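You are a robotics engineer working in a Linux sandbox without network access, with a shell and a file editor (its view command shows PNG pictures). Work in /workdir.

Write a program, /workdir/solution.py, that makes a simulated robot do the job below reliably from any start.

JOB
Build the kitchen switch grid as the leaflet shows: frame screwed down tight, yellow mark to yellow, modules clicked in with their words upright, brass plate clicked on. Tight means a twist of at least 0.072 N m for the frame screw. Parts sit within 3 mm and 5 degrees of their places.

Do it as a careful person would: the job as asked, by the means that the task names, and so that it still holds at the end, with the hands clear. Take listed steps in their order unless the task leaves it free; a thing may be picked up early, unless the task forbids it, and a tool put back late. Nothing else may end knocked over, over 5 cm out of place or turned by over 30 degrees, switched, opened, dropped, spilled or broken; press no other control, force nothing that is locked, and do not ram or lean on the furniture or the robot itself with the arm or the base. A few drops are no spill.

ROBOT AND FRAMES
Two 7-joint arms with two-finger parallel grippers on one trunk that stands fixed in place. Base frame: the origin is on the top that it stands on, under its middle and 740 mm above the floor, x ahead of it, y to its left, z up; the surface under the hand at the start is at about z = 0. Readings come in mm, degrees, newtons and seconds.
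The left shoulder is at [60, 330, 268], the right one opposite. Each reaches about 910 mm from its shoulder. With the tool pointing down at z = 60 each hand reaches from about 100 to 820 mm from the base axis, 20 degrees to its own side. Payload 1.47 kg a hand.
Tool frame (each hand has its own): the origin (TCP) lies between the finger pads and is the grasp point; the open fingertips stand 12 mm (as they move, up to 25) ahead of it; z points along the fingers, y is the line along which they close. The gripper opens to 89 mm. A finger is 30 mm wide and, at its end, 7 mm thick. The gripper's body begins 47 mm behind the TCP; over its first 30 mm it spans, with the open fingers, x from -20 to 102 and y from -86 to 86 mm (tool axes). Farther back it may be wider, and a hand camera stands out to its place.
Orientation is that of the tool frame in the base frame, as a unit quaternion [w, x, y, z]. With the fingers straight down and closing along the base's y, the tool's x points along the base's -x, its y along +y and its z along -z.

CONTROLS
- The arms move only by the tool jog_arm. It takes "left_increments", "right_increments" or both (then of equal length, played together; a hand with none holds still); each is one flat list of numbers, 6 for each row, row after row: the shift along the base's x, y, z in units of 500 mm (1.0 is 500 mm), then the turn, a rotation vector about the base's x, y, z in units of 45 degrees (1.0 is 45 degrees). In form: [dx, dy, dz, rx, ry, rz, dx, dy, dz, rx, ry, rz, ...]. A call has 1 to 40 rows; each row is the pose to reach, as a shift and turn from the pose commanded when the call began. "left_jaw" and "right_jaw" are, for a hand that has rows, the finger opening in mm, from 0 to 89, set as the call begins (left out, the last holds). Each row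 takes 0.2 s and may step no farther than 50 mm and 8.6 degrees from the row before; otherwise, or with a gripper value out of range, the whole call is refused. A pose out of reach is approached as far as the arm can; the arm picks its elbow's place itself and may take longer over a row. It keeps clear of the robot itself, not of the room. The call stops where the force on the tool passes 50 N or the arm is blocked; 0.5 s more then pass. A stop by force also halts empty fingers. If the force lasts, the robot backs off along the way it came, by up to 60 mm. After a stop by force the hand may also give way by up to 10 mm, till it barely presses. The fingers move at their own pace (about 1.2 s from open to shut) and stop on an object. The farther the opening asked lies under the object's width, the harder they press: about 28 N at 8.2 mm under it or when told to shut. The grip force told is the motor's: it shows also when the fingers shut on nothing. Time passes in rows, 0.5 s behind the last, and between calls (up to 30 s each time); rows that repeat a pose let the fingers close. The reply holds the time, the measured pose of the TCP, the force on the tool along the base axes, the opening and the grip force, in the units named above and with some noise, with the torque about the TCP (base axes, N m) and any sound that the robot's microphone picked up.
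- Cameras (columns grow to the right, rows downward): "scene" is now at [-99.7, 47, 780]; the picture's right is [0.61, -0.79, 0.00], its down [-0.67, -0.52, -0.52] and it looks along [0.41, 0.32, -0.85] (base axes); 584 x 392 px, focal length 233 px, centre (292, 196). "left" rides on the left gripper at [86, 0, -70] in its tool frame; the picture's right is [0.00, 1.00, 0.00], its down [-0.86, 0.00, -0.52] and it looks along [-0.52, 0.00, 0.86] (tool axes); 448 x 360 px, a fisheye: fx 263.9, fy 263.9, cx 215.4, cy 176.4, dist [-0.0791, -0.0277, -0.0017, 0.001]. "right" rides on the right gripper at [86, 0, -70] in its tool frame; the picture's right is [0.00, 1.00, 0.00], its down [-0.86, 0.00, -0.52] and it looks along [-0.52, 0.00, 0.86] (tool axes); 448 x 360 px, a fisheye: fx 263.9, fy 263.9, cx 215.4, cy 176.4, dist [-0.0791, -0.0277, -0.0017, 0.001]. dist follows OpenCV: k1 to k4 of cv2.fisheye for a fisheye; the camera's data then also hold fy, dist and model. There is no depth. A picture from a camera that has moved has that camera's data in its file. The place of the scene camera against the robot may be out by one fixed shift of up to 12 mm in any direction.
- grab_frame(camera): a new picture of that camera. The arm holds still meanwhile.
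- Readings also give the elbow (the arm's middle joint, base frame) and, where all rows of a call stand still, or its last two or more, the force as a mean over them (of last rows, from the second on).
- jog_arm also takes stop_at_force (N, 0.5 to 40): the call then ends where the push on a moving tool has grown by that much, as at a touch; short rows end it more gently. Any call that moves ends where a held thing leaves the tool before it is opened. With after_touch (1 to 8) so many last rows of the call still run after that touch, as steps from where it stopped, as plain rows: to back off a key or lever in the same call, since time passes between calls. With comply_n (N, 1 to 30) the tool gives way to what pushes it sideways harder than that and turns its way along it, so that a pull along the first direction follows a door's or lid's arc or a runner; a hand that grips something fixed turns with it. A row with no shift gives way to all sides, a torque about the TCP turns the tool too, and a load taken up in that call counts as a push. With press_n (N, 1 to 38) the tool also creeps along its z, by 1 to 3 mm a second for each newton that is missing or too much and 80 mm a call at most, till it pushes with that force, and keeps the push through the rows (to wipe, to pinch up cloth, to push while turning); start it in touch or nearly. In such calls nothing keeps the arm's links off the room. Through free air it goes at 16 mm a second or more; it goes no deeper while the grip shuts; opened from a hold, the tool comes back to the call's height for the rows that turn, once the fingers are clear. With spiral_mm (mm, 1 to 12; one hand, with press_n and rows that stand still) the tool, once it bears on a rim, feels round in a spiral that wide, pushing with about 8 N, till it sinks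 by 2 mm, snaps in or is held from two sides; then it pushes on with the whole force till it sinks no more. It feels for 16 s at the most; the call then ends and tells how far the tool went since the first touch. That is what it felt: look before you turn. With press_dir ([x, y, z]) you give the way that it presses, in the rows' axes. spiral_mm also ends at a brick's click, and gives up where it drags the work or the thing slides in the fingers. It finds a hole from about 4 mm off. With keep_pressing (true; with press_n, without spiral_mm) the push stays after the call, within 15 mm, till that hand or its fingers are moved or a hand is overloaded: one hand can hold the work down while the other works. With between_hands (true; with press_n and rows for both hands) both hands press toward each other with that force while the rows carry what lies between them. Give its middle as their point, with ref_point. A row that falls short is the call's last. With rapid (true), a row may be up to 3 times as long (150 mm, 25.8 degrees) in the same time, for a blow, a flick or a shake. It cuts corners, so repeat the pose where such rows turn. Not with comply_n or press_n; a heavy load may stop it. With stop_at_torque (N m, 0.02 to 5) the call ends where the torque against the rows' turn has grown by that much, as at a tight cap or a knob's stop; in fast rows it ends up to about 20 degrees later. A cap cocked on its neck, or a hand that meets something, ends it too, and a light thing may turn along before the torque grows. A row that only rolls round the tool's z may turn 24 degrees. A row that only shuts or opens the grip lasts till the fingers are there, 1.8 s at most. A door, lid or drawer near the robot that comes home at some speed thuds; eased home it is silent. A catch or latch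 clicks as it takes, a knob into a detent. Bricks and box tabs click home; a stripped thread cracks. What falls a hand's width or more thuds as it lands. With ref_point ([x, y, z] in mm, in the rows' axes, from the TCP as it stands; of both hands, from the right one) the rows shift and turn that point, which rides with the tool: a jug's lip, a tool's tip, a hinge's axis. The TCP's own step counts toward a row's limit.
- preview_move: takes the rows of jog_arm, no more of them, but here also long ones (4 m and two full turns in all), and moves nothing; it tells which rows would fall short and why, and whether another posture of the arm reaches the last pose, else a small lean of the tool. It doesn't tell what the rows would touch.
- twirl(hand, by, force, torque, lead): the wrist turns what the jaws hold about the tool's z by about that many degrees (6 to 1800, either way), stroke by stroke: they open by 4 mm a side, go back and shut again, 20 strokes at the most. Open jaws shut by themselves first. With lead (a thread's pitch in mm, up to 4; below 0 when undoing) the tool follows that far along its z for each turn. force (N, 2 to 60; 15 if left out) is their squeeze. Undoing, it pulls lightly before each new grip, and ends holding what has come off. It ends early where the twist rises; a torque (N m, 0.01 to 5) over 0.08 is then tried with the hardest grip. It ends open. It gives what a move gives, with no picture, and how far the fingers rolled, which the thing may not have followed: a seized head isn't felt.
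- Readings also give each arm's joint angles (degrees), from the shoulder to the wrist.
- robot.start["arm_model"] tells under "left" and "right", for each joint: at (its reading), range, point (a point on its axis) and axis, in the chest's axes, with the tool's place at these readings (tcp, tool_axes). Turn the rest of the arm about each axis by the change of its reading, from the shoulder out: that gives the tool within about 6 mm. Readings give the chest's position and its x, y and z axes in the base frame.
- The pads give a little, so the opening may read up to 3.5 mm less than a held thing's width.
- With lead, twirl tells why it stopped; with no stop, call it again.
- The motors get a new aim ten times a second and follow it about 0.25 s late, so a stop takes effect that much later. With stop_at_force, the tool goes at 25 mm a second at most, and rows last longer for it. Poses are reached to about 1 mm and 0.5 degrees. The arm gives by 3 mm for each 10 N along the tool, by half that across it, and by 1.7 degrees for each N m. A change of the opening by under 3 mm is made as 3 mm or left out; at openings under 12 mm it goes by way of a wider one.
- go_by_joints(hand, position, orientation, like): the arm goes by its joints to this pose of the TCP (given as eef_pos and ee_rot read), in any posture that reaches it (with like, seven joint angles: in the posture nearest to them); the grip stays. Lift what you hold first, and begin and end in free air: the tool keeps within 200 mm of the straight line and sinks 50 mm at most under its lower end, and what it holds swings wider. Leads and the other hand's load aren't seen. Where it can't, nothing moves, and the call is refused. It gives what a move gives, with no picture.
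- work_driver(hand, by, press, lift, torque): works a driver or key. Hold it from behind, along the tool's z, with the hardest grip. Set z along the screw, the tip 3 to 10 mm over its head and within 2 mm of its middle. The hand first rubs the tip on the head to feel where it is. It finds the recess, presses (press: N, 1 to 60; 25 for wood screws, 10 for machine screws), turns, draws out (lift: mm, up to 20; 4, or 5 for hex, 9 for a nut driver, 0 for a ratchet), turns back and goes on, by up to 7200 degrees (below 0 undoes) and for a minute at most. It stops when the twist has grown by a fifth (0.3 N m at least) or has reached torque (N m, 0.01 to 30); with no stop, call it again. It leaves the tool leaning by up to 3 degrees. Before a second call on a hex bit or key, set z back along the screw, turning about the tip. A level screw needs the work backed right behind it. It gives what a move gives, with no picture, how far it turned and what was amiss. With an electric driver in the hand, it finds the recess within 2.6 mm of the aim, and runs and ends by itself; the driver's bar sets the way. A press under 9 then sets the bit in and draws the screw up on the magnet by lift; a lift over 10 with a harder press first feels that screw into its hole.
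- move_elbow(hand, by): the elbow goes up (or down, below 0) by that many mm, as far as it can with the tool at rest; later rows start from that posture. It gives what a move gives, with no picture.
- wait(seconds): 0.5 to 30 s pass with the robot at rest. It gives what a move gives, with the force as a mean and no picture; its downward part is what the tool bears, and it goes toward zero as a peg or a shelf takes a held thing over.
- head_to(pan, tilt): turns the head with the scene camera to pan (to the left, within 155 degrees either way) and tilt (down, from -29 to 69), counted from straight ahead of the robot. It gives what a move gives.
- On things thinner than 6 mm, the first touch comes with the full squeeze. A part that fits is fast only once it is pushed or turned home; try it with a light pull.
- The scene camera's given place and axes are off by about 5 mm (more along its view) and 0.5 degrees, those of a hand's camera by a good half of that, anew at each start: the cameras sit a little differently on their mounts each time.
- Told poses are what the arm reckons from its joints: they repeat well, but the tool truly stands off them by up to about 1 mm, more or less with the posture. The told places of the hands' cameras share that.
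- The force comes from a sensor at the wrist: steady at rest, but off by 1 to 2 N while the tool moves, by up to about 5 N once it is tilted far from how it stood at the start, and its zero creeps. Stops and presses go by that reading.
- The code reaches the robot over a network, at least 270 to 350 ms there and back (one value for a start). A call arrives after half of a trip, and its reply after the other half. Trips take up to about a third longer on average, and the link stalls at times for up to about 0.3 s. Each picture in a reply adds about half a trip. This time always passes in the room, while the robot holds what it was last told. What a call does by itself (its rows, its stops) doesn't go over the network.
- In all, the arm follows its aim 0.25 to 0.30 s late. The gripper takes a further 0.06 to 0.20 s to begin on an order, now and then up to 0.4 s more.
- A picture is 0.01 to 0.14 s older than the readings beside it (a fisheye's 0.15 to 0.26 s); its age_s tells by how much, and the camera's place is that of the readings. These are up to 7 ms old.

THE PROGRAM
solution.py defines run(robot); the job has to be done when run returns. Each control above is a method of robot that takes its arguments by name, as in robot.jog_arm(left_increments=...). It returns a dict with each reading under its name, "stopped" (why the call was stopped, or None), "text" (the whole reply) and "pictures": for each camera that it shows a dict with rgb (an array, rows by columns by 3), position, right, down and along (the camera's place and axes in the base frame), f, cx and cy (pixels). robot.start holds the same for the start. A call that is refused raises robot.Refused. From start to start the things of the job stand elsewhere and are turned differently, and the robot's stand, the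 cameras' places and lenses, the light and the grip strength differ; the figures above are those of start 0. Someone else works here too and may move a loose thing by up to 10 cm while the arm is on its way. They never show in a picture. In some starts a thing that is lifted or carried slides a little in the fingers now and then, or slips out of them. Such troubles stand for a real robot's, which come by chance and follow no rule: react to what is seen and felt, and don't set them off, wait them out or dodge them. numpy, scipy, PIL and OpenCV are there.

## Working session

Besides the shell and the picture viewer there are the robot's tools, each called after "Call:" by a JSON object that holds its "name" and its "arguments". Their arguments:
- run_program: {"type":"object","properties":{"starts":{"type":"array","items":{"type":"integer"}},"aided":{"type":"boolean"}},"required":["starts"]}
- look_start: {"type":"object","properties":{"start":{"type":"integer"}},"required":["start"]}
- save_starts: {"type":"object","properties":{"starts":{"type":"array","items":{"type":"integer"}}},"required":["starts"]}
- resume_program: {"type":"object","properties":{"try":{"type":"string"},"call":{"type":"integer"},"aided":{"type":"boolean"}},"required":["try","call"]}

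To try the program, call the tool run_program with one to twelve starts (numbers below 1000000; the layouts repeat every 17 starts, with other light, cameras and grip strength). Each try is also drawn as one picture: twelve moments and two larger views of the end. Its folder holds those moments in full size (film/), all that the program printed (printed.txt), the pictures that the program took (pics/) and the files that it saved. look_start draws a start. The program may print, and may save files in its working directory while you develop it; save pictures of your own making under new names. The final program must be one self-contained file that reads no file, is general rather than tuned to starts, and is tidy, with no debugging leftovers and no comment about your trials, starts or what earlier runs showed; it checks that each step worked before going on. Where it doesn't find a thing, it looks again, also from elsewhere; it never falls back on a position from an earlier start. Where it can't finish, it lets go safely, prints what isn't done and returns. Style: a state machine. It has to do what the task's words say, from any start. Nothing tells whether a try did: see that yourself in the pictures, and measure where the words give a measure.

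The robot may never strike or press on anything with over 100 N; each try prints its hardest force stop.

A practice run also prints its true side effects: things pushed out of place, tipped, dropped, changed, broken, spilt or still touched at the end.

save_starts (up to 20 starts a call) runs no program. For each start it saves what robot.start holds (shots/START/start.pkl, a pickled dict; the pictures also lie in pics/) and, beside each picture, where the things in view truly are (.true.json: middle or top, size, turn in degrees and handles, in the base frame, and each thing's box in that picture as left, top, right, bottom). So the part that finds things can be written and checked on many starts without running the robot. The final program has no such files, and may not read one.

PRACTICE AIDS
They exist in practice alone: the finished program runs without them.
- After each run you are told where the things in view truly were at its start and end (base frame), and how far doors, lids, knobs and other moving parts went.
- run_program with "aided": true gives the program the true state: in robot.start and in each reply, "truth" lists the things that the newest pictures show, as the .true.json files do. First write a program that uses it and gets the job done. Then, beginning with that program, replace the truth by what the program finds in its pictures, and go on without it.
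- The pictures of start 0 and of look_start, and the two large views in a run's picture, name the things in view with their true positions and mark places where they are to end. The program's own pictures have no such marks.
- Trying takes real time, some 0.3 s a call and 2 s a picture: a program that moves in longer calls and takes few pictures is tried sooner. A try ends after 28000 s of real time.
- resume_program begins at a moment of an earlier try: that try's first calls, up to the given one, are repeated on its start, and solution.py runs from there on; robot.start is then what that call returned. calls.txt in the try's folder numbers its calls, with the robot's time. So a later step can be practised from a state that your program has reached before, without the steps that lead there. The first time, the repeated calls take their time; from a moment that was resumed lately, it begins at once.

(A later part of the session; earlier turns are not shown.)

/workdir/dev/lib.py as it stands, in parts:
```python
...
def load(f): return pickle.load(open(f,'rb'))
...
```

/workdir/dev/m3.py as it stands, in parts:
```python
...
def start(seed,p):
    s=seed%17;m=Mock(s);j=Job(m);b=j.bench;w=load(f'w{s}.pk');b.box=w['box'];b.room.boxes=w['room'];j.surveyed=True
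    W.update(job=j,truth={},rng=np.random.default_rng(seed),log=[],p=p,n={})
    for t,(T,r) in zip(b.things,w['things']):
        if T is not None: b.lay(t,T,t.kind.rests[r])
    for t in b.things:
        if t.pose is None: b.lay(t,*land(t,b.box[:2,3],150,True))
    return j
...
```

View /workdir/runs/051_start126/film.png

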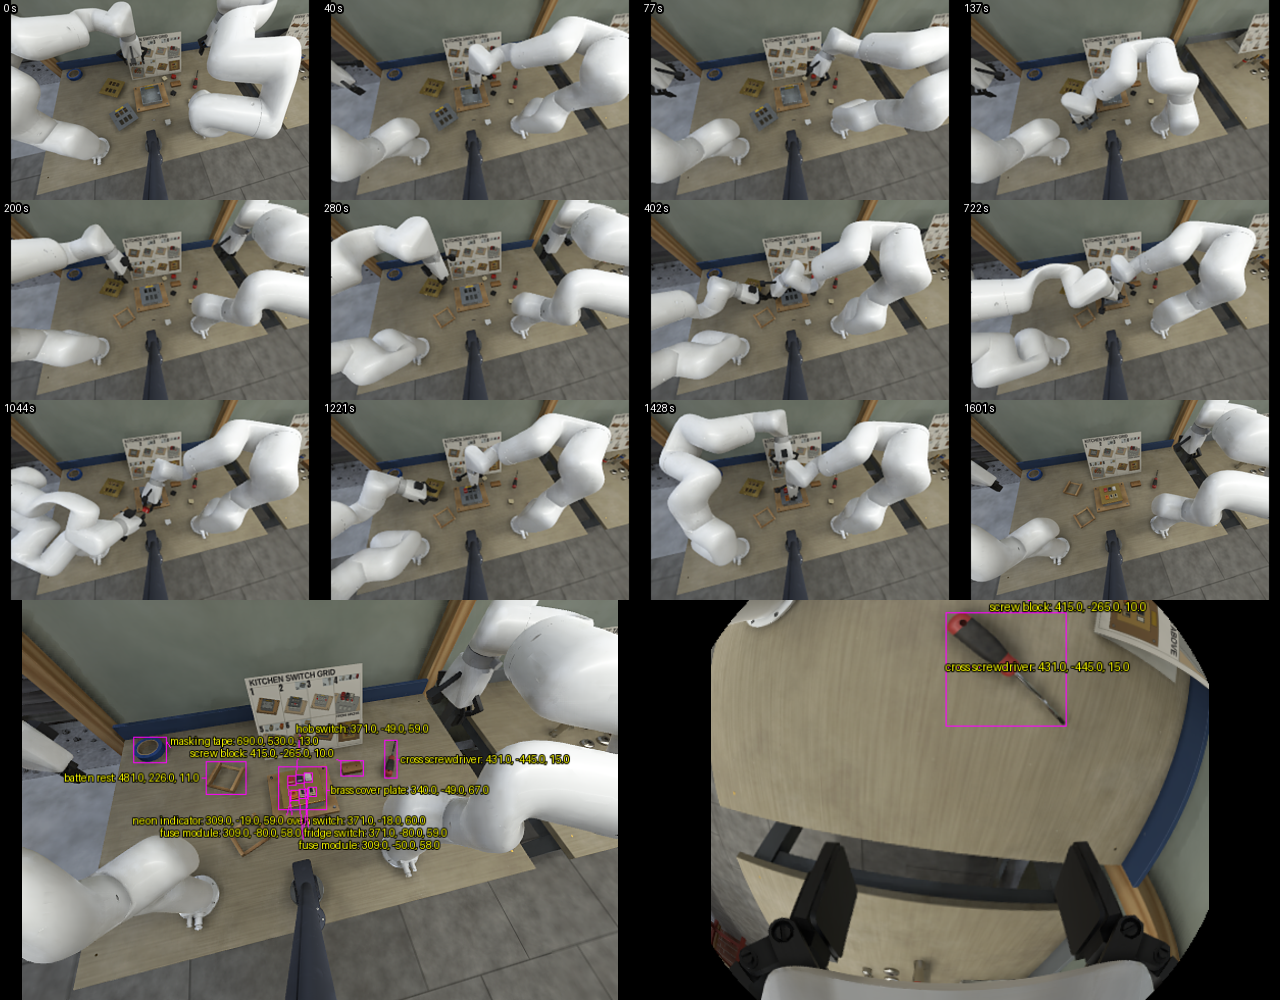

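```bash
cd /workdir; sed -n 60,190p runs/051_start126/calls.txt | awk '{printf "%s:%s:%s  ", $1,$2,substr($4,1,5)} NR%8==0{print ""}'; echo; python3 - <<'E'
import json,glob
for f in sorted(glob.glob('runs/051_start126/pics/*.json'))[24:60]:
    d=json.load(open(f)); print(f.split('/')[-1], [round(x) for x in d['position']], [round(x,2) for x in d['along']])
E
cat runs/051_start126/pics/065_*.json | head -40; ls runs/051_start126/film
```

```text
60:155.7:jog_a  61:158.7:jog_a  62:168.9:jog_a  63:170.9:jog_a  64:173.2:jog_a  65:173.5:grab_  66:177.3:go_by  67:179.4:jog_a  
68:179.8:previ  69:180.2:grab_  70:182.4:jog_a  71:186.0:jog_a  72:189.0:jog_a  73:190.9:jog_a  74:192.8:jog_a  75:194.7:jog_a  
76:196.1:wait  77:200.1:go_by  78:205.7:go_by  79:208.3:jog_a  80:208.6:previ  81:209.1:grab_  82:211.1:wait  83:213.7:go_by  
84:216.1:go_by  85:218.6:jog_a  86:218.9:grab_  87:222.1:go_by  88:222.4:grab_  89:226.0:go_by  90:228.3:jog_a  91:228.7:previ  
92:229.1:grab_  93:236.6:go_by  94:237.9:go_by  95:239.8:jog_a  96:240.2:previ  97:240.6:grab_  98:243.2:jog_a  99:246.9:jog_a  
100:249.6:jog_a  101:251.4:jog_a  102:253.3:jog_a  103:255.4:jog_a  104:256.8:wait  105:261.3:go_by  106:264.6:go_by  107:266.3:jog_a  
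108:266.7:previ  109:267.0:grab_  110:270.7:wait  111:277.1:jog_a  112:279.7:go_by  113:282.2:go_by  114:287.5:go_by  115:288.8:jog_a  
116:293.9:jog_a  117:299.4:jog_a  118:301.4:jog_a  119:303.4:go_by  120:306.1:jog_a  121:306.5:grab_  122:310.7:go_by  123:314.6:go_by  
124:317.3:jog_a  125:317.7:grab_  126:321.3:wait  127:327.7:jog_a  128:330.9:go_by  129:332.2:jog_a  130:337.5:jog_a  131:343.0:jog_a  
132:344.9:jog_a  133:347.8:go_by  134:350.5:jog_a  135:350.9:grab_  136:353.6:go_by  137:359.9:go_by  138:360.3:grab_  139:366.9:go_by  
140:369.4:jog_a  141:369.8:previ  142:370.2:grab_  143:372.4:jog_a  144:376.1:jog_a  145:378.8:jog_a  146:380.9:jog_a  147:383.0:jog_a  
148:386.9:jog_a  149:389.8:go_by  150:392.6:go_by  151:393.0:grab_  152:393.7:grab_  153:395.2:jog_a  154:399.5:jog_a  155:401.6:jog_a  
156:403.3:jog_a  157:405.2:jog_a  158:408.7:go_by  159:410.1:jog_a  160:410.5:grab_  161:413.1:jog_a  162:418.4:go_by  163:418.8:grab_  
164:419.4:previ  165:420.7:jog_a  166:424.9:jog_a  167:430.1:jog_a  168:432.0:jog_a  169:433.5:jog_a  170:436.5:jog_a  171:437.8:jog_a  
172:439.8:jog_a  173:500.5:twirl  174:501.8:jog_a  175:558.6:twirl  176:560.3:jog_a  177:562.0:jog_a  178:567.3:go_by  179:569.8:jog_a  
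180:570.2:previ  181:570.5:grab_  182:572.8:jog_a  183:576.5:jog_a  184:579.2:jog_a  185:581.4:jog_a  186:583.4:jog_a  187:585.5:jog_a  
188:587.8:go_by  189:591.0:go_by  190:594.8:go_by  
062_right.json [119, 112, 195] [0.47, 0.21, -0.86]
071_right.json [223, -50, 173] [0.52, -0.0, -0.85]
074_left.json [440, 160, 265] [-0.33, -0.7, -0.63]
083_right.json [216, -48, 254] [0.55, -0.01, -0.83]
088_right.json [425, -83, 170] [0.5, -0.13, -0.86]
102_left.json [422, -86, 169] [0.5, -0.14, -0.86]
108_right.json [476, -103, 300] [0.05, 0.0, -1.0]
110_right.json [410, -30, 142] [0.36, -0.0, -0.93]
115_right.json [386, -10, 170] [0.52, -0.04, -0.85]
121_right.json [537, -158, 145] [-0.36, 0.62, -0.69]
135_left.json [536, -160, 144] [-0.36, 0.62, -0.7]
149_right.json [438, -17, 300] [0.06, 0.0, -1.0]
154_left.json [401, 44, 141] [0.36, 0.0, -0.93]
165_left.json [443, 42, 300] [0.05, -0.0, -1.0]
169_left.json [485, 175, 141] [-0.13, -0.34, -0.93]
173_left.json [547, 66, 169] [-0.42, 0.3, -0.86]
183_left.json [301, 232, 136] [-0.01, -0.96, -0.29]
184_right.json [301, 47, 325] [0.0, 0.18, -0.98]
193_right.json [386, 81, 187] [-0.27, -0.44, -0.86]
196_left.json [140, 124, 265] [0.67, -0.4, -0.62]
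217_left.json [163, -133, 168] [0.0, 0.51, -0.86]
228_left.json [300, 232, 137] [-0.0, -0.95, -0.3]
229_right.json [301, 48, 324] [-0.0, 0.18, -0.98]
239_right.json [383, -32, 188] [-0.26, -0.44, -0.86]
243_left.json [139, 12, 265] [0.67, -0.39, -0.63]
267_right.json [479, -474, 173] [-0.45, 0.26, -0.85]
277_right.json [90, -83, 182] [0.74, 0.62, -0.28]
278_left.json [232, 35, 377] [-0.15, -0.13, -0.98]
288_left.json [382, -70, 329] [-0.25, 0.45, -0.86]
291_right.json [138, -107, 270] [0.68, 0.38, -0.63]
302_left.json [382, -182, 329] [-0.26, 0.45, -0.86]
305_right.json [137, -220, 269] [0.68, 0.39, -0.63]
314_left.json [382, -181, 330] [-0.26, 0.44, -0.86]
317_right.json [137, -220, 270] [0.68, 0.38, -0.63]
326_left.json [194, 4, 322] [-0.16, -0.14, -0.98]
327_right.json [50, -117, 235] [0.74, 0.62, -0.27]
00_0s.png
01_40s.png
02_77s.png
03_137s.png
04_200s.png
05_280s.png
06_402s.png
07_722s.png
08_1044s.png
09_1221s.png
10_1428s.png
11_1601s.pngcat: 'runs/051_start126/pics/065_*.json': No such file or directory
```

```bash
cd /workdir; cat > dev/sheet.py <<'E'
import sys,cv2,numpy as np,glob
run=sys.argv[1]; ims=[]
for n in sys.argv[2:]:
    f=glob.glob(f'/workdir/runs/{run}/pics/{int(n):03d}_*.png')[0]
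    im=cv2.imread(f); im=cv2.resize(im,(448,360)); cv2.putText(im,f.split('/')[-1],(5,20),0,0.6,(0,255,255),2); ims.append(im)
while len(ims)%3: ims.append(np.zeros_like(ims[0]))
cv2.imwrite('/workdir/dev/a.png',np.vstack([np.hstack(ims[i:i+3]) for i in range(0,len(ims),3)]))
E
python3 dev/sheet.py 051_start126 71 83 88 102 108 110 115 121 135
```

```text
(no output)
```

View /workdir/dev/a.png

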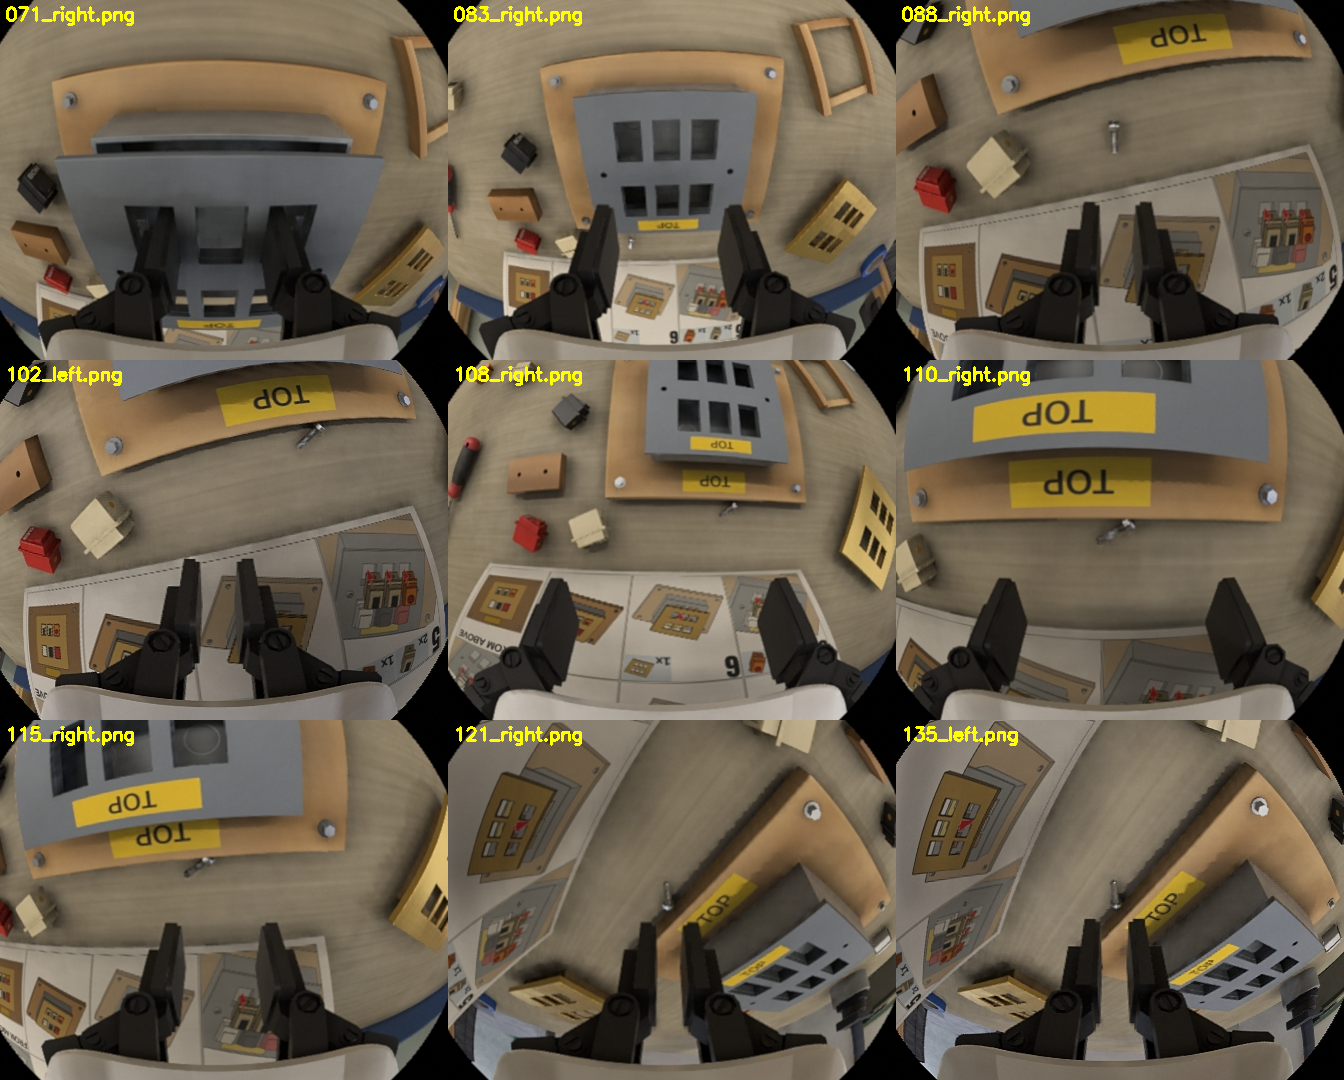

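```bash
cd /workdir; cp solution.py bak/solution_051.py; cp -r src bak/src_051; cat > solution.py <<'E'
def run(robot):
    print([l for l in robot.start['text'].split('\n') if 'stop' in l or 'force' in l or 'eef' in l])
E
```

```text
(no output)
```

Call:
{"name": "resume_program", "arguments": {"try": "runs/051_start126", "call": 132}}

```text
start 126: the program ran to its end; ended at 345 s after 0 calls; force stops 0; side effects: none; picture: runs/052_start126/film.png
truly, at the start (base frame, mm): grid frame middle [226.0, 159.0, 28.0], turned -66.0 degrees; frame screw middle [492.0, -103.0, 3.0], turned -78.0 degrees; frame screw middle [162.0, -33.0, 3.0], turned -165.0 degrees; oven switch middle [486.0, -268.0, 13.0], turned -26.0 degrees; hob switch middle [334.0, -221.0, 13.0], turned -50.0 degrees; fridge switch middle [121.0, -123.0, 13.0], turned -2.0 degrees; neon indicator middle [180.0, -452.0, 13.0], turned -150.0 degrees; fuse module middle [234.0, -328.0, 12.0], turned -19.0 degrees; fuse module middle [485.0, -189.0, 12.0], turned -158.0 degrees; brass cover plate middle [481.0, 226.0, 27.0], turned -118.0 degrees; leaflet middle [628.0, -141.0, 133.0], turned -90.0 degrees; batten rest middle [481.0, 226.0, 11.0], turned -118.0 degrees; cross screwdriver middle [429.0, -447.0, 15.0], turned -30.0 degrees; screw block middle [415.0, -265.0, 10.0], turned -90.0 degrees; batten rest middle [226.0, 159.0, 11.0], turned -66.0 degrees
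truly, at the end (base frame, mm): grid frame middle [340.0, -50.0, 56.0], turned -90.0 degrees; frame screw middle [465.0, 125.0, 3.0], turned -127.0 degrees; frame screw middle [162.0, -33.0, 3.0], turned -165.0 degrees; oven switch middle [486.0, -268.0, 13.0], turned -26.0 degrees; hob switch middle [334.0, -221.0, 13.0], turned -50.0 degrees; fridge switch middle [121.0, -123.0, 13.0], turned -2.0 degrees; neon indicator middle [180.0, -452.0, 13.0], turned -150.0 degrees; fuse module middle [234.0, -328.0, 12.0], turned -19.0 degrees; fuse module middle [485.0, -189.0, 12.0], turned -158.0 degrees; brass cover plate middle [481.0, 226.0, 27.0], turned -118.0 degrees; batten rest middle [481.0, 226.0, 11.0], turned -118.0 degrees; batten rest middle [226.0, 159.0, 11.0], turned -66.0 degrees; leaflet middle [628.0, -141.0, 133.0], turned -90.0 degrees; cross screwdriver middle [429.0, -447.0, 15.0], turned -30.0 degrees; screw block middle [415.0, -265.0, 10.0], turned -90.0 degrees
['left_eef_pos: [463.5, 103.7, 84.2]', 'left_force: [-0.4, 0.1, -0.4]', 'left_gripper_force: 22.9', 'right_eef_pos: [364.0, -504.4, 295.5]', 'right_force: [-0.4, 0.0, -0.2]', 'right_gripper_force: 0.0']
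```

```bash
cd /workdir; awk 'NR>1{printf "%s:%s%.1f ", $1,substr($4,1,2),$2-p} {p=$2} NR%16==0{print ""}' runs/051_start126/calls.txt | tail -28; grep -rh "stops so" runs/04*/log.txt runs/050*/log.txt | head -3; grep -rh "over 50\|force on the tool\|passed" runs/04*/log.txt runs/050*/log.txt | cut -c1-330 | head
```

```text
129:jo1.3 130:jo5.3 131:jo5.5 132:jo1.9 133:go2.9 134:jo2.7 135:gr0.4 136:go2.7 137:go6.3 138:gr0.4 139:go6.6 140:jo2.5 141:pr0.4 142:gr0.4 143:jo2.2 144:jo3.7 
145:jo2.7 146:jo2.1 147:jo2.1 148:jo3.9 149:go2.9 150:go2.8 151:gr0.4 152:gr0.7 153:jo1.5 154:jo4.3 155:jo2.1 156:jo1.7 157:jo1.9 158:go3.5 159:jo1.4 160:gr0.4 
161:jo2.6 162:go5.3 163:gr0.4 164:pr0.6 165:jo1.3 166:jo4.2 167:jo5.2 168:jo1.9 169:jo1.5 170:jo3.0 171:jo1.3 172:jo2.0 173:tw60.7 174:jo1.3 175:tw56.8 176:jo1.7 
177:jo1.7 178:go5.3 179:jo2.5 180:pr0.4 181:gr0.3 182:jo2.3 183:jo3.7 184:jo2.7 185:jo2.2 186:jo2.0 187:jo2.1 188:go2.3 189:go3.2 190:go3.8 191:gr0.4 192:gr0.5 
193:jo1.5 194:jo4.4 195:jo1.9 196:jo1.9 197:jo1.9 198:go3.8 199:go1.4 200:go1.6 201:jo1.4 202:gr0.3 203:jo3.0 204:go5.0 205:gr0.4 206:pr0.7 207:jo1.2 208:jo2.4 
209:jo4.4 210:jo1.7 211:jo1.2 212:jo2.9 213:jo1.3 214:jo2.1 215:tw7.6 216:jo1.3 217:tw70.9 218:jo1.3 219:tw61.5 220:jo1.3 221:tw2.4 222:jo1.9 223:jo1.5 224:go4.0 
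225:jo2.9 226:pr0.4 227:gr0.4 228:jo1.6 229:jo1.5 230:jo4.5 231:jo2.1 232:jo2.1 233:jo2.5 234:go3.0 235:go3.6 236:go2.3 237:gr0.4 238:gr0.6 239:jo1.7 240:jo4.2 
241:jo2.1 242:jo2.1 243:jo1.9 244:go4.2 245:go1.5 246:jo1.4 247:gr0.4 248:jo2.3 249:go2.1 250:gr0.3 251:pr0.8 252:jo1.3 253:wo20.8 254:jo1.7 255:go1.7 256:go3.1 
257:go2.2 258:jo1.3 259:jo1.3 260:gr0.4 261:jo1.7 262:go3.6 263:gr0.4 264:pr0.8 265:jo1.3 266:wo50.1 267:jo1.9 268:jo1.3 269:go2.5 270:jo1.4 271:gr0.4 272:jo1.7 
273:go1.2 274:gr0.4 275:pr0.8 276:jo1.3 277:wo11.9 278:jo1.7 279:jo6.9 280:go1.8 281:go2.4 282:go1.9 283:gr0.4 284:gr0.6 285:jo1.7 286:jo4.3 287:jo2.1 288:jo2.0 
289:jo2.0 290:go4.2 291:jo1.5 292:jo3.6 293:jo1.9 294:jo1.8 295:gr0.6 296:go8.0 297:jo1.5 298:pr0.4 299:gr0.4 300:jo2.0 301:jo4.5 302:jo2.1 303:jo2.1 304:jo2.5 
305:go2.5 306:go2.2 307:go1.9 308:go4.3 309:go1.6 310:gr0.4 311:gr0.6 312:jo1.6 313:jo4.3 314:jo2.2 315:jo1.9 316:jo1.9 317:go2.6 318:go5.8 319:jo1.3 320:gr0.4 
321:jo2.3 322:go4.2 323:gr0.4 324:pr0.8 325:jo1.2 326:gr0.5 327:jo3.0 328:jo1.7 329:jo2.7 330:jo2.6 331:jo1.8 332:jo2.3 333:jo1.9 334:jo1.3 335:go4.2 336:jo2.1 
337:pr0.4 338:gr0.4 339:jo2.0 340:jo4.5 341:jo2.1 342:jo2.1 343:jo2.2 344:go3.5 345:go2.2 346:go1.8 347:go5.2 348:gr0.4 349:gr0.6 350:jo1.7 351:jo4.5 352:jo2.2 
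353:jo1.8 354:jo1.9 355:go2.7 356:go5.9 357:jo1.3 358:gr0.3 359:jo2.3 360:go3.0 361:gr0.4 362:pr0.8 363:jo1.2 364:gr0.4 365:jo3.1 366:jo1.7 367:jo2.7 368:jo2.7 
369:jo1.7 370:jo2.4 371:jo1.9 372:jo1.3 373:go4.5 374:go2.4 375:jo1.9 376:pr0.3 377:gr0.4 378:jo2.0 379:jo4.5 380:jo2.1 381:jo2.1 382:jo3.5 383:go2.4 384:go2.3 
385:gr0.4 386:gr0.6 387:jo1.6 388:jo4.3 389:jo2.1 390:jo1.9 391:jo2.0 392:go4.4 393:jo1.4 394:gr0.3 395:jo2.3 396:go3.6 397:gr0.4 398:pr0.8 399:jo1.3 400:gr0.3 
401:jo3.2 402:jo1.7 403:jo2.6 404:jo2.7 405:jo2.7 406:jo1.7 407:jo1.7 408:jo1.7 409:jo1.9 410:go5.1 411:go3.3 412:jo1.9 413:pr0.4 414:gr0.4 415:jo2.0 416:jo4.6 
417:jo2.1 418:jo2.1 419:jo2.8 420:go3.7 421:go2.9 422:go3.4 423:gr0.4 424:gr0.5 425:jo1.7 426:jo4.2 427:jo2.1 428:jo2.1 429:jo1.9 430:go3.9 431:go2.6 432:go3.6 
433:jo1.3 434:gr0.3 435:jo3.1 436:go4.3 437:gr0.4 438:pr0.7 439:jo1.4 440:gr0.4 441:jo2.9 442:jo1.8 443:jo2.7 444:jo2.7 445:jo1.7 446:jo2.2 447:jo1.9 448:jo1.3 
449:go4.1 450:go6.2 451:jo1.5 452:pr0.4 453:gr0.3 454:jo2.0 455:jo4.8 456:jo1.9 457:jo2.2 458:jo2.8 459:go3.6 460:go2.5 461:gr0.4 462:gr0.6 463:jo1.6 464:jo4.4 
465:jo2.3 466:jo1.9 467:jo1.8 468:go3.2 469:jo1.3 470:gr0.4 471:jo2.5 472:go4.0 473:go3.1 474:go2.4 475:gr0.4 476:pr0.8 477:jo1.3 478:gr0.3 479:jo1.7 480:go1.2 
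481:gr0.4 482:pr0.8 483:jo1.3 484:gr0.4 485:jo2.5 486:jo5.3 487:jo1.7 488:jo2.7 489:jo2.7 490:jo1.7 491:jo1.7 492:jo1.9 493:jo1.9 494:jo1.3 495:go3.7 496:go4.8 
497:go1.8 498:go2.5 499:jo2.8 500:pr0.4 501:gr0.4 502:jo2.0 503:jo4.5 504:jo2.1 505:jo2.1 506:jo2.1 507:go3.3 508:go4.4 509:gr0.5 510:gr0.6 511:jo1.6 512:jo4.3 
513:jo2.1 514:jo1.9 515:jo1.9 516:go4.1 517:jo1.3 518:gr0.4 519:jo2.5 520:go2.9 521:gr0.3 522:pr0.8 523:jo1.3 524:gr0.4 525:jo2.5 526:jo3.4 527:jo1.7 528:jo2.7 
529:jo2.8 530:jo1.8 531:jo1.7 532:jo1.8 533:jo1.8 534:jo1.9 535:go2.6 536:go2.1 537:jo2.1 538:pr0.4 539:gr0.4 540:jo1.8 541:jo4.5 542:jo2.1 543:jo2.1 544:go3.3 
545:go2.4 546:jo1.3 547:gr0.4 548:jo3.2 549:go4.6 550:gr0.4 551:pr0.8 552:jo1.3 553:gr0.4 554:jo1.8 555:go6.5 556:gr0.4 557:pr0.8 558:jo1.3 559:jo2.7 560:jo1.8 
561:jo1.5 562:jo2.3 563:go3.1 564:go3.0 565:jo1.3 566:jo5.2 567:jo1.7 568:jo1.7 569:jo2.7 570:jo2.7 571:jo2.4 572:jo1.3 573:gr0.3 574:go3.7   78 t186 jog_a l {'stop_at_force': 3, 'd': [0.0, 0.0, -24.0, -0.0, 0.0, -0.0]} [319.9, 303.1, 85.6] F [0.2, -0.1, -0.6] Tz 0.0 w 41.0 stopped in row 9 (left hand): the force on the tool changed by as much as was asked; the commanded pose now li 
  89 t213 jog_a r {'stop_at_force': 2, 'd': [-0.0, 0.0, -11.0, 0.0, 0.0, 0.0]} [237.1, -55.0, 25.3] F [0.1, 0.1, 0.3] Tz -0.01 w 15.5 stopped in row 9 (right hand): the force on the tool changed by as much as was asked; the commanded pose now l 
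  112 t265 jog_a l {'stop_at_force': 3, 'd': [0.0, 0.0, -31.0, -0.0, 0.0, 0.0]} [288.3, 355.2, 89.2] F [-0.2, 0.1, 0.9] Tz 0.01 w 9.4 stopped in row 16 (left hand): the force on the tool changed by as much as was asked; the commanded pose now l 
  116 t274 jog_a l {'stop_at_force': 2, 'd': [0.0, 0.0, -12.0, 0.0, 0.0, 0.0]} [290.2, 354.8, 87.2] F [0.0, -0.3, 0.1] Tz 0.01 w 20.2 stopped in row 10 (left hand): the force on the tool changed by as much as was asked; the commanded pose now l 
  135 t426 jog_a l {'stop_at_force': 2, 'd': [0.0, 0.0, -11.0, 0.0, 0.0, 0.0]} [135.1, -37.1, 24.8] F [-0.1, -0.1, 0.6] Tz 0.01 w 15.5 stopped in row 9 (left hand): the force on the tool changed by as much as was asked; the commanded pose now li 
  154 t470 jog_a l {'stop_at_force': 2, 'd': [0.0, 0.0, -11.0, 0.0, 0.0, 0.0]} [133.5, -45.2, 24.9] F [-0.2, 0.1, 0.7] Tz 0.0 w 15.8 stopped in row 11 (left hand): the force on the tool changed by as much as was asked; the commanded pose now l 
  176 t515 jog_a r {'stop_at_force': 3, 'd': [0.0, 0.0, -31.0, 0.0, -0.0, -0.0]} [290.1, 243.7, 87.7] F [0.6, 0.5, 0.4] Tz -0.01 w 8.6 stopped in row 18 (right hand): the force on the tool changed by as much as was asked; the commanded pose now  
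  179 t522 jog_a r {'stop_at_force': 2, 'd': [0.0, 0.0, -12.0, 0.0, 0.0, 0.0]} [290.2, 242.7, 87.4] F [0.2, 0.1, 0.2] Tz -0.02 w 20.2 stopped in row 10 (right hand): the force on the tool changed by as much as was asked; the commanded pose now  
  260 t840 jog_a r {'stop_at_force': 2.5, 'd': [0.0, 0.0, -21.0, 0.0, 0.0, 0.0]} [268.9, -115.0, 28.4] F [0.1, 0.1, 0.4] Tz 0.0 w 31.7 stopped in row 12 (right hand): the force on the tool changed by as much as was asked; the commanded pose now  
  299 t925 jog_a r {'stop_at_force': 2.5, 'd': [0.0, 0.0, -21.0, 0.0, 0.0, 0.0]} [417.2, -76.0, 32.2] F [0.0, 0.4, 0.3] Tz 0.0 w 42.1 stopped in row 11 (right hand): the force on the tool changed by as much as was asked; the commanded pose now  
```

```bash
cd /workdir; grep -rh "stopped" runs/0[345]*/log.txt | grep -v "changed by as much\|left the tool\|twist" | cut -c1-380 | head -20; grep -rl "50 N" runs/*/log.txt | head -20
```

```text
  60 t150 jog_a r {'press_n': 6, 'spiral_mm': 3, 'press_dir': [0, 0, -1], 'd': [0.0, 0.0, 0.0, 0.0, 0.0, 0.0]} [371.2, 48.2, 75.7] F [0.3, 0.9, 0.5] Tz -0.04 w 40.0 stopped in row 3 (right hand): it sank and bears again, or is held from two sides; the commanded pose is now t the right tool went since the first touch: [-0.9, -2.8, -8.3]
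  100 t238 jog_a r {'press_n': 3, 'spiral_mm': 3, 'press_dir': [0, 0, -1], 'd': [0.0, 0.0, 0.0, 0.0, 0.0, 0.0]} [341.0, 106.6, 92.4] F [0.8, 0.3, 0.6] Tz 0.01 w 8.8 stopped in row 3 (right hand): it sank and bears again, or is held from two sides; the commanded pose is now t the right tool went since the first touch: [-0.8, 0.4, -12.5]
  60 t154 jog_a r {'press_n': 6, 'spiral_mm': 3, 'press_dir': [0, 0, -1], 'd': [0.0, 0.0, 0.0, 0.0, 0.0, 0.0]} [310.3, -0.4, 77.9] F [-1.4, -0.8, 3.8] Tz 0.01 w 39.9 stopped in row 3 (right hand): it sank and bears again, or is held from two sides; the commanded pose is now t the right tool went since the first touch: [-0.2, -1.6, -7.5]
  99 t238 jog_a r {'press_n': 3, 'spiral_mm': 3, 'press_dir': [0, 0, -1], 'd': [0.0, 0.0, 0.0, 0.0, 0.0, 0.0]} [341.1, 57.7, 88.7] F [-0.6, 0.8, 1.0] Tz -0.02 w 8.8 stopped in row 3 (right hand): it sank and bears again, or is held from two sides; the commanded pose is now t the right tool went since the first touch: [-0.7, 1.2, -4.0]
  346 t1015 jog_a l {'press_n': 26, 'comply_n': 3, 'd': [0.0, 0.0, 0.0, 0.0, 0.0, 0.0]} [372.0, -30.4, 95.7] F [-0.4, -0.7, 0.3] Tz -0.02 w 31.8 stopped in row 4 (left hand): the force on the tool passed its limit at 50 N (the readings are from after the  heard: snap
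  399 t1136 jog_a r {'press_n': 8, 'spiral_mm': 3, 'press_dir': [0, 0, -1], 'd': [0.0, 0.0, 0.0, 0.0, 0.0, 0.0]} [309.4, 28.7, 98.2] F [0.0, -0.7, 1.8] Tz -0.01 w 31.8 stopped in row 3 (right hand): it sank and bears again, or is held from two sides; the commanded pose is now t the right tool went since the first touch: [-0.7, -0.3, -6.5]
  64 t159 jog_a r {'press_n': 6, 'spiral_mm': 3, 'press_dir': [0, 0, -1], 'd': [0.0, 0.0, 0.0, 0.0, 0.0, 0.0]} [309.0, -50.3, 77.9] F [-0.4, 0.6, -0.2] Tz 0.02 w 40.1 stopped in row 3 (right hand): it sank and bears again, or is held from two sides; the commanded pose is now t the right tool went since the first touch: [-0.4, -2.1, -8.0]
  119 t284 jog_a r {'press_n': 3, 'spiral_mm': 3, 'press_dir': [0, 0, -1], 'd': [0.0, 0.0, 0.0, 0.0, 0.0, 0.0]} [340.4, 6.2, 89.7] F [-0.1, 0.2, 1.1] Tz 0.0 w 8.7 stopped in row 3 (right hand): it sank and bears again, or is held from two sides; the commanded pose is now t the right tool went since the first touch: [0.1, 0.1, -0.1]
  398 t1152 jog_a r {'press_n': 8, 'spiral_mm': 3, 'press_dir': [0, 0, -1], 'd': [0.0, 0.0, 0.0, 0.0, 0.0, 0.0]} [371.9, -79.9, 100.4] F [-0.2, -0.4, -1.1] Tz 0.01 w 31.9 stopped in row 3 (right hand): it sank and bears again, or is held from two sides; the commanded pose is now t the right tool went since the first touch: [-0.1, -0.1, -5.8]
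  475 t1316 jog_a r {'press_n': 8, 'spiral_mm': 3, 'press_dir': [0, 0, -1], 'd': [0.0, 0.0, 0.0, 0.0, 0.0, 0.0]} [309.7, -49.9, 98.0] F [0.1, -0.2, -0.5] Tz 0.05 w 31.9 stopped in row 3 (right hand): it sank and bears again, or is held from two sides; the commanded pose is now t the right tool went since the first touch: [-0.2, -0.2, -6.1]
  65 t161 jog_a r {'press_n': 6, 'spiral_mm': 3, 'press_dir': [0, 0, -1], 'd': [0.0, 0.0, 0.0, 0.0, 0.0, 0.0]} [370.6, -49.9, 76.8] F [-0.8, -0.3, 1.6] Tz 0.05 w 39.9 stopped in row 3 (right hand): it sank and bears again, or is held from two sides; the commanded pose is now t the right tool went since the first touch: [-1.2, -0.1, -7.8]
  106 t256 jog_a l {'press_n': 3, 'spiral_mm': 3, 'press_dir': [0, 0, -1], 'd': [0.0, 0.0, 0.0, 0.0, 0.0, 0.0]} [340.7, 4.4, 88.6] F [1.8, -0.7, 0.9] Tz 0.0 w 9.2 stopped in row 3 (left hand): it sank and bears again, or is held from two sides; the commanded pose is now th the left tool went since the first touch: [1.7, -1.6, -4.1]
  293 t910 jog_a r {'press_n': 8, 'spiral_mm': 3, 'press_dir': [0, 0, -1], 'd': [0.0, 0.0, 0.0, 0.0, 0.0, 0.0]} [370.9, -51.3, 98.3] F [-0.4, -1.1, 0.0] Tz -0.05 w 31.9 stopped in row 3 (right hand): it sank and bears again, or is held from two sides; the commanded pose is now t the right tool went since the first touch: [-0.5, -0.3, -6.0]
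  144 t476 jog_a r {'press_n': 3, 'spiral_mm': 3, 'press_dir': [0, 0, -1], 'd': [0.0, 0.0, 0.0, 0.0, 0.0, 0.0]} [340.5, -5.4, 88.5] F [1.3, 0.7, 0.2] Tz 0.01 w 8.8 stopped in row 3 (right hand): it sank and bears again, or is held from two sides; the commanded pose is now t the right tool went since the first touch: [-1.2, 0.2, -4.0]
  127 t291 jog_a r {'press_n': 3, 'spiral_mm': 3, 'press_dir': [0, 0, -1], 'd': [0.0, 0.0, 0.0, 0.0, 0.0, 0.0]} [340.3, 6.2, 88.5] F [0.4, 0.9, 1.1] Tz 0.01 w 8.8 stopped in row 3 (right hand): it sank and bears again, or is held from two sides; the commanded pose is now t the right tool went since the first touch: [-1.1, 0.9, -3.9]
  173 t502 jog_a l {'press_n': 3, 'spiral_mm': 3, 'press_dir': [0, 0, -1], 'd': [0.0, 0.0, 0.0, 0.0, 0.0, 0.0]} [339.8, -106.0, 92.4] F [-0.4, 0.3, 0.0] Tz 0.01 w 8.8 stopped in row 3 (left hand): it sank and bears again, or is held from two sides; the commanded pose is now th the left tool went since the first touch: [-1.1, 0.7, -12.5]
  105 t252 jog_a l {'press_n': 3, 'spiral_mm': 3, 'press_dir': [0, 0, -1], 'd': [0.0, 0.0, 0.0, 0.0, 0.0, 0.0]} [340.1, 106.0, 88.1] F [0.6, -1.3, 0.7] Tz -0.02 w 8.9 stopped in row 3 (left hand): it sank and bears again, or is held from two sides; the commanded pose is now th the left tool went since the first touch: [-0.2, 0.8, -0.3]
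  62 t158 jog_a r {'press_n': 6, 'spiral_mm': 3, 'press_dir': [0, 0, -1], 'd': [0.0, 0.0, 0.0, 0.0, 0.0, 0.0]} [372.5, -149.4, 77.2] F [-0.5, -0.3, 2.5] Tz 0.05 w 40.0 stopped in row 3 (right hand): it sank and bears again, or is held from two sides; the commanded pose is now t the right tool went since the first touch: [-0.7, -0.3, -8.1]
  492 t1367 jog_a r {'press_n': 8, 'spiral_mm': 3, 'press_dir': [0, 0, -1], 'd': [0.0, 0.0, 0.0, 0.0, 0.0, 0.0]} [308.8, -182.1, 98.1] F [-0.2, -0.4, 0.9] Tz 0.0 w 32.1 stopped in row 3 (right hand): it sank and bears again, or is held from two sides; the commanded pose is now t the right tool went since the first touch: [-0.3, 0.0, -6.9]
  68 t173 jog_a r {'press_n': 6, 'spiral_mm': 3, 'press_dir': [0, 0, -1], 'd': [0.0, 0.0, 0.0, 0.0, 0.0, 0.0]} [371.0, 149.3, 76.9] F [-0.1, 0.0, 0.4] Tz 0.0 w 40.0 stopped in row 3 (right hand): it sank and bears again, or is held from two sides; the commanded pose is now t the right tool went since the first touch: [0.4, -1.5, -7.6]
runs/027_start1/log.txt
runs/031_start19/log.txt
runs/033_start49/log.txt
runs/047_start110/log.txt
```

Call:
{"name": "resume_program", "arguments": {"try": "runs/051_start126", "call": 223}}

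```text
start 126: the program ran to its end; ended at 885 s after 0 calls; force stops 0; side effects: none; picture: runs/053_start126/film.png
truly, at the start (base frame, mm): grid frame middle [226.0, 159.0, 28.0], turned -66.0 degrees; frame screw middle [492.0, -103.0, 3.0], turned -78.0 degrees; frame screw middle [162.0, -33.0, 3.0], turned -165.0 degrees; oven switch middle [486.0, -268.0, 13.0], turned -26.0 degrees; hob switch middle [334.0, -221.0, 13.0], turned -50.0 degrees; fridge switch middle [121.0, -123.0, 13.0], turned -2.0 degrees; neon indicator middle [180.0, -452.0, 13.0], turned -150.0 degrees; fuse module middle [234.0, -328.0, 12.0], turned -19.0 degrees; fuse module middle [485.0, -189.0, 12.0], turned -158.0 degrees; brass cover plate middle [481.0, 226.0, 27.0], turned -118.0 degrees; leaflet middle [628.0, -141.0, 133.0], turned -90.0 degrees; batten rest middle [481.0, 226.0, 11.0], turned -118.0 degrees; cross screwdriver middle [429.0, -447.0, 15.0], turned -30.0 degrees; screw block middle [415.0, -265.0, 10.0], turned -90.0 degrees; batten rest middle [226.0, 159.0, 11.0], turned -66.0 degrees
truly, at the end (base frame, mm): grid frame middle [340.0, -50.0, 56.0], turned -90.0 degrees; frame screw middle [340.0, 6.0, 54.0], turned 100.0 degrees; frame screw middle [340.0, -106.0, 54.0], turned 147.0 degrees; oven switch middle [486.0, -268.0, 13.0], turned -26.0 degrees; hob switch middle [334.0, -221.0, 13.0], turned -50.0 degrees; fridge switch middle [121.0, -123.0, 13.0], turned -2.0 degrees; neon indicator middle [180.0, -452.0, 13.0], turned -150.0 degrees; fuse module middle [234.0, -328.0, 12.0], turned -19.0 degrees; fuse module middle [485.0, -189.0, 12.0], turned -158.0 degrees; brass cover plate middle [481.0, 226.0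, 27.0], turned -118.0 degrees; screw block middle [415.0, -265.0, 10.0], turned -90.0 degrees; leaflet middle [628.0, -141.0, 133.0], turned -90.0 degrees; batten rest middle [226.0, 159.0, 11.0], turned -66.0 degrees; cross screwdriver middle [429.0, -447.0, 15.0], turned -30.0 degrees; batten rest middle [481.0, 226.0, 11.0], turned -118.0 degrees
['left_eef_pos: [229.3, -40.6, 228.8]', 'left_force: [-1.1, 0.3, -0.4]', 'left_gripper_force: 0.1', 'right_eef_pos: [339.0, -107.6, 130.1]', 'right_force: [-0.1, 0.6, 0.0]', 'right_gripper_force: 0.0']
```

```bash
cd /workdir; cat solution.py | head -5; for r in 027_start1 031_start19 033_start49 047_start110; do echo $r; grep -B3 -A2 "50 N" runs/$r/log.txt | cut -c1-300; done; cat runs/053_start126/printed.txt | head -3
```

```text
def run(robot):
    print([l for l in robot.start['text'].split('\n') if 'stop' in l or 'force' in l or 'eef' in l])
027_start1
  357 t1165 jog_a l {'stop_at_force': 3, 'd': [0.0, 0.0, -32.0, -0.0, -0.0, 0.0]} [371.5, 19.4, 110.3] F [-0.4, 0.2, 0.1] Tz -0.01 w 31.9 stopped in row 8 (left hand): the force on the tool changed by as much as was asked; the commanded pose now li left joints allow a turn about the tool's z of: [13
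  358 t1168 jog_a l {'press_n': 8, 'spiral_mm': 3, 'press_dir': [0, 0, -1], 'd': [0.0, 0.0, 0.0, 0.0, 0.0, 0.0]} [370.7, 20.1, 103.2] F [0.1, -0.4, 1.4] Tz -0.02 w 31.9 stopped in row 3 (left hand): it sank and bears again, or is held from two sides; the commanded pose is now th left joints allow a 
  359 t1169 jog_a l {'press_n': 5, 'comply_n': 2.0, 'd': [0.0, 0.0, 0.0, 0.0, 0.0, 0.0]} [370.8, 20.0, 103.2] F [-1.6, 0.9, 4.9] Tz -0.02 w 31.9  left joints allow a turn about the tool's z of: [130.0, -220.0] stops so far: 1, the hardest at 58 N
  360 t1171 jog_a l {'press_n': 38, 'comply_n': 3, 'd': [0.0, 0.0, 0.0, 0.0, 0.0, 0.0]} [370.7, 20.0, 89.3] F [0.8, -1.2, -0.2] Tz 0.02 w 31.9 stopped in row 6 (left hand): the force on the tool passed its limit at 50 N (the readings are from after the  left joints allow a turn about the tool's z of
  361 t1173 jog_a l {'left_jaw': 42.0, 'd': [0.0, 0.0, 0.0, 0.0, 0.0, 0.0]} [370.7, 20.0, 89.2] F [-0.2, -0.2, -0.5] Tz -0.01 w 42.0  left joints allow a turn about the tool's z of: [130.0, -220.0] stops so far: 2, the hardest at 58 N
  362 t1175 jog_a l {'d': [-0.2, 0.4, 74.9, 0.0, 0.0, 0.0]} [370.5, 20.7, 164.3] F [-0.2, -0.5, -0.3] Tz -0.01 w 42.0  left joints allow a turn about the tool's z of: [130.0, -220.0] stops so far: 2, the hardest at 58 N
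031_start19
  343 t1009 jog_a l {'stop_at_force': 3, 'd': [0.0, 0.0, -32.0, 0.0, -0.0, -0.0]} [372.1, -31.0, 110.3] F [-0.1, -1.0, -0.1] Tz -0.03 w 31.8 stopped in row 11 (left hand): the force on the tool changed by as much as was asked; the commanded pose now l 
  344 t1011 jog_a l {'press_n': 5, 'comply_n': 2, 'd': [0.0, 0.0, 0.0, 0.0, 0.0, 0.0]} [372.3, -31.1, 109.9] F [-1.9, 1.0, 4.8] Tz -0.01 w 31.8  
  345 t1014 jog_a l {'press_n': 14, 'comply_n': 2, 'd': [0.0, 0.0, 0.0, 0.0, 0.0, 0.0]} [372.2, -30.8, 102.0] F [-2.7, 1.8, 13.5] Tz 0.01 w 31.8  
  346 t1015 jog_a l {'press_n': 26, 'comply_n': 3, 'd': [0.0, 0.0, 0.0, 0.0, 0.0, 0.0]} [372.0, -30.4, 95.7] F [-0.4, -0.7, 0.3] Tz -0.02 w 31.8 stopped in row 4 (left hand): the force on the tool passed its limit at 50 N (the readings are from after the  heard: snap
  347 t1017 jog_a l {'left_jaw': 42.0, 'd': [0.0, 0.0, 0.0, 0.0, 0.0, 0.0]} [372.0, -30.5, 95.7] F [-0.5, -0.9, -0.2] Tz -0.04 w 42.0  
  348 t1019 jog_a l {'d': [0.1, 3.6, 74.9, 0.0, 0.0, 0.0]} [371.8, -26.3, 170.7] F [-0.4, -0.7, -0.2] Tz -0.04 w 42.0  
033_start49
  660 t1624 wait r {'seconds': 0.5} [309.0, 285.0, 141.7] F [-0.3, -1.0, 0.5] Tz 0.0 w 32.0  
== fit_neon call 660 cpu 115
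  661 t1625 go_by r {} [308.4, 281.6, 151.7] F [0.0, -0.7, -1.0] Tz -0.02 w 32.0  
  662 t1627 jog_a r {'d': [-0.2, 0.2, -28.3, -0.2, -0.0, -0.1]} [308.3, 283.4, 141.7] F [0.1, -1.5, 0.9] Tz -0.02 w 32.0 stopped in row 2 (right hand): the force on the tool passed its limit at 50 N (the readings are from after the 
!! TROUBLE Trouble the right hand was stopped: stopped in row 2 (right hand): the force on the tool passed its limit at 50 N (the readings are from after the stop); the commanded pose is now the measured one
== recover_neon call 662 cpu 115
  663 t1628 wait r {'seconds': 0.5} [308.3, 283.2, 141.9] F [0.4, -0.9, 0.1] Tz -0.01 w 32.0  
047_start110
  100 preview every row is in reach
  101 t254 jog_a r {'d': [-0.2, -0.2, -6.9, -0.3, 0.5, -0.1]} [605.6, -39.3, 108.8] F [-0.1, 0.3, -0.4] Tz -0.01 w 8.8  
  102 t258 jog_a r {'stop_at_force': 3, 'd': [0.0, 0.0, -31.0, -0.0, 0.0, 0.0]} [605.9, -40.3, 87.1] F [-0.2, -0.4, 0.3] Tz -0.01 w 8.8 stopped in row 18 (right hand): the force on the tool changed by as much as was asked; the commanded pose now  
  103 t266 jog_a r {'press_n': 3, 'spiral_mm': 3, 'press_dir': [0, 0, -1], 'd': [0.0, 0.0, 0.0, 0.0, 0.0, 0.0]} [604.9, -40.7, 87.1] F [0.7, -0.7, 1.0] Tz -0.01 w 8.8 stopped in row 3 (right hand): the force on the tool passed its limit at 50 N (the readings are from after the the right tool went si
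  104 t268 jog_a r {'right_jaw': 20.0, 'd': [0.0, 0.0, 0.0, 0.0, 0.0, 0.0]} [605.4, -40.4, 87.4] F [0.1, 0.4, 0.0] Tz 0.0 w 19.6  
== secure_leftscrew call 104 cpu 34
['left_eef_pos: [229.3, -40.6, 228.8]', 'left_force: [-1.1, 0.3, -0.4]', 'left_gripper_force: 0.1', 'right_eef_pos: [339.0, -107.6, 130.1]', 'right_force: [-0.1, 0.6, 0.0]', 'right_gripper_force: 0.0']
```

Call:
{"name": "resume_program", "arguments": {"try": "runs/051_start126", "call": 574}}

```text
start 126: the program ran to its end; ended at 1803 s after 0 calls; force stops 1, the hardest at 52 N; side effects: none; picture: runs/054_start126/film.png
truly, at the start (base frame, mm): grid frame middle [226.0, 159.0, 28.0], turned -66.0 degrees; frame screw middle [492.0, -103.0, 3.0], turned -78.0 degrees; frame screw middle [162.0, -33.0, 3.0], turned -165.0 degrees; oven switch middle [486.0, -268.0, 13.0], turned -26.0 degrees; hob switch middle [334.0, -221.0, 13.0], turned -50.0 degrees; fridge switch middle [121.0, -123.0, 13.0], turned -2.0 degrees; neon indicator middle [180.0, -452.0, 13.0], turned -150.0 degrees; fuse module middle [234.0, -328.0, 12.0], turned -19.0 degrees; fuse module middle [485.0, -189.0, 12.0], turned -158.0 degrees; brass cover plate middle [481.0, 226.0, 27.0], turned -118.0 degrees; leaflet middle [628.0, -141.0, 133.0], turned -90.0 degrees; batten rest middle [481.0, 226.0, 11.0], turned -118.0 degrees; cross screwdriver middle [429.0, -447.0, 15.0], turned -30.0 degrees; screw block middle [415.0, -265.0, 10.0], turned -90.0 degrees; batten rest middle [226.0, 159.0, 11.0], turned -66.0 degrees
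truly, at the end (base frame, mm): grid frame middle [340.0, -50.0, 56.0], turned -90.0 degrees; frame screw middle [340.0, 6.0, 54.0], turned 85.0 degrees; oven switch middle [371.0, -25.0, 71.0], turned -90.0 degrees; hob switch middle [406.0, -63.0, 81.0], turned -69.0 degrees; fridge switch middle [371.0, -94.0, 75.0], turned 54.0 degrees; neon indicator middle [306.0, -20.0, 75.0], turned -90.0 degrees; fuse module middle [309.0, -81.0, 58.0], turned -90.0 degrees; fuse module middle [309.0, -50.0, 58.0], turned -90.0 degrees; brass cover plate middle [335.0, -51.0, 87.0], turned -91.0 degrees; cross screwdriver middle [432.0, -446.0, 15.0], turned -31.0 degrees; screw block middle [415.0, -265.0, 10.0], turned -90.0 degrees; batten rest middle [481.0, 226.0, 11.0], turned -118.0 degrees; masking tape middle [690.0, 530.0, 13.0], turned -90.0 degrees
['left_eef_pos: [363.5, 505.7, 295.1]', 'left_force: [-0.3, 0.2, -1.0]', 'left_gripper_force: 22.9', 'right_eef_pos: [363.8, -505.4, 295.2]', 'right_force: [-0.1, 0.8, 0.6]', 'right_gripper_force: 0.0', 'stops so far: 1, the hardest at 52 N']
```

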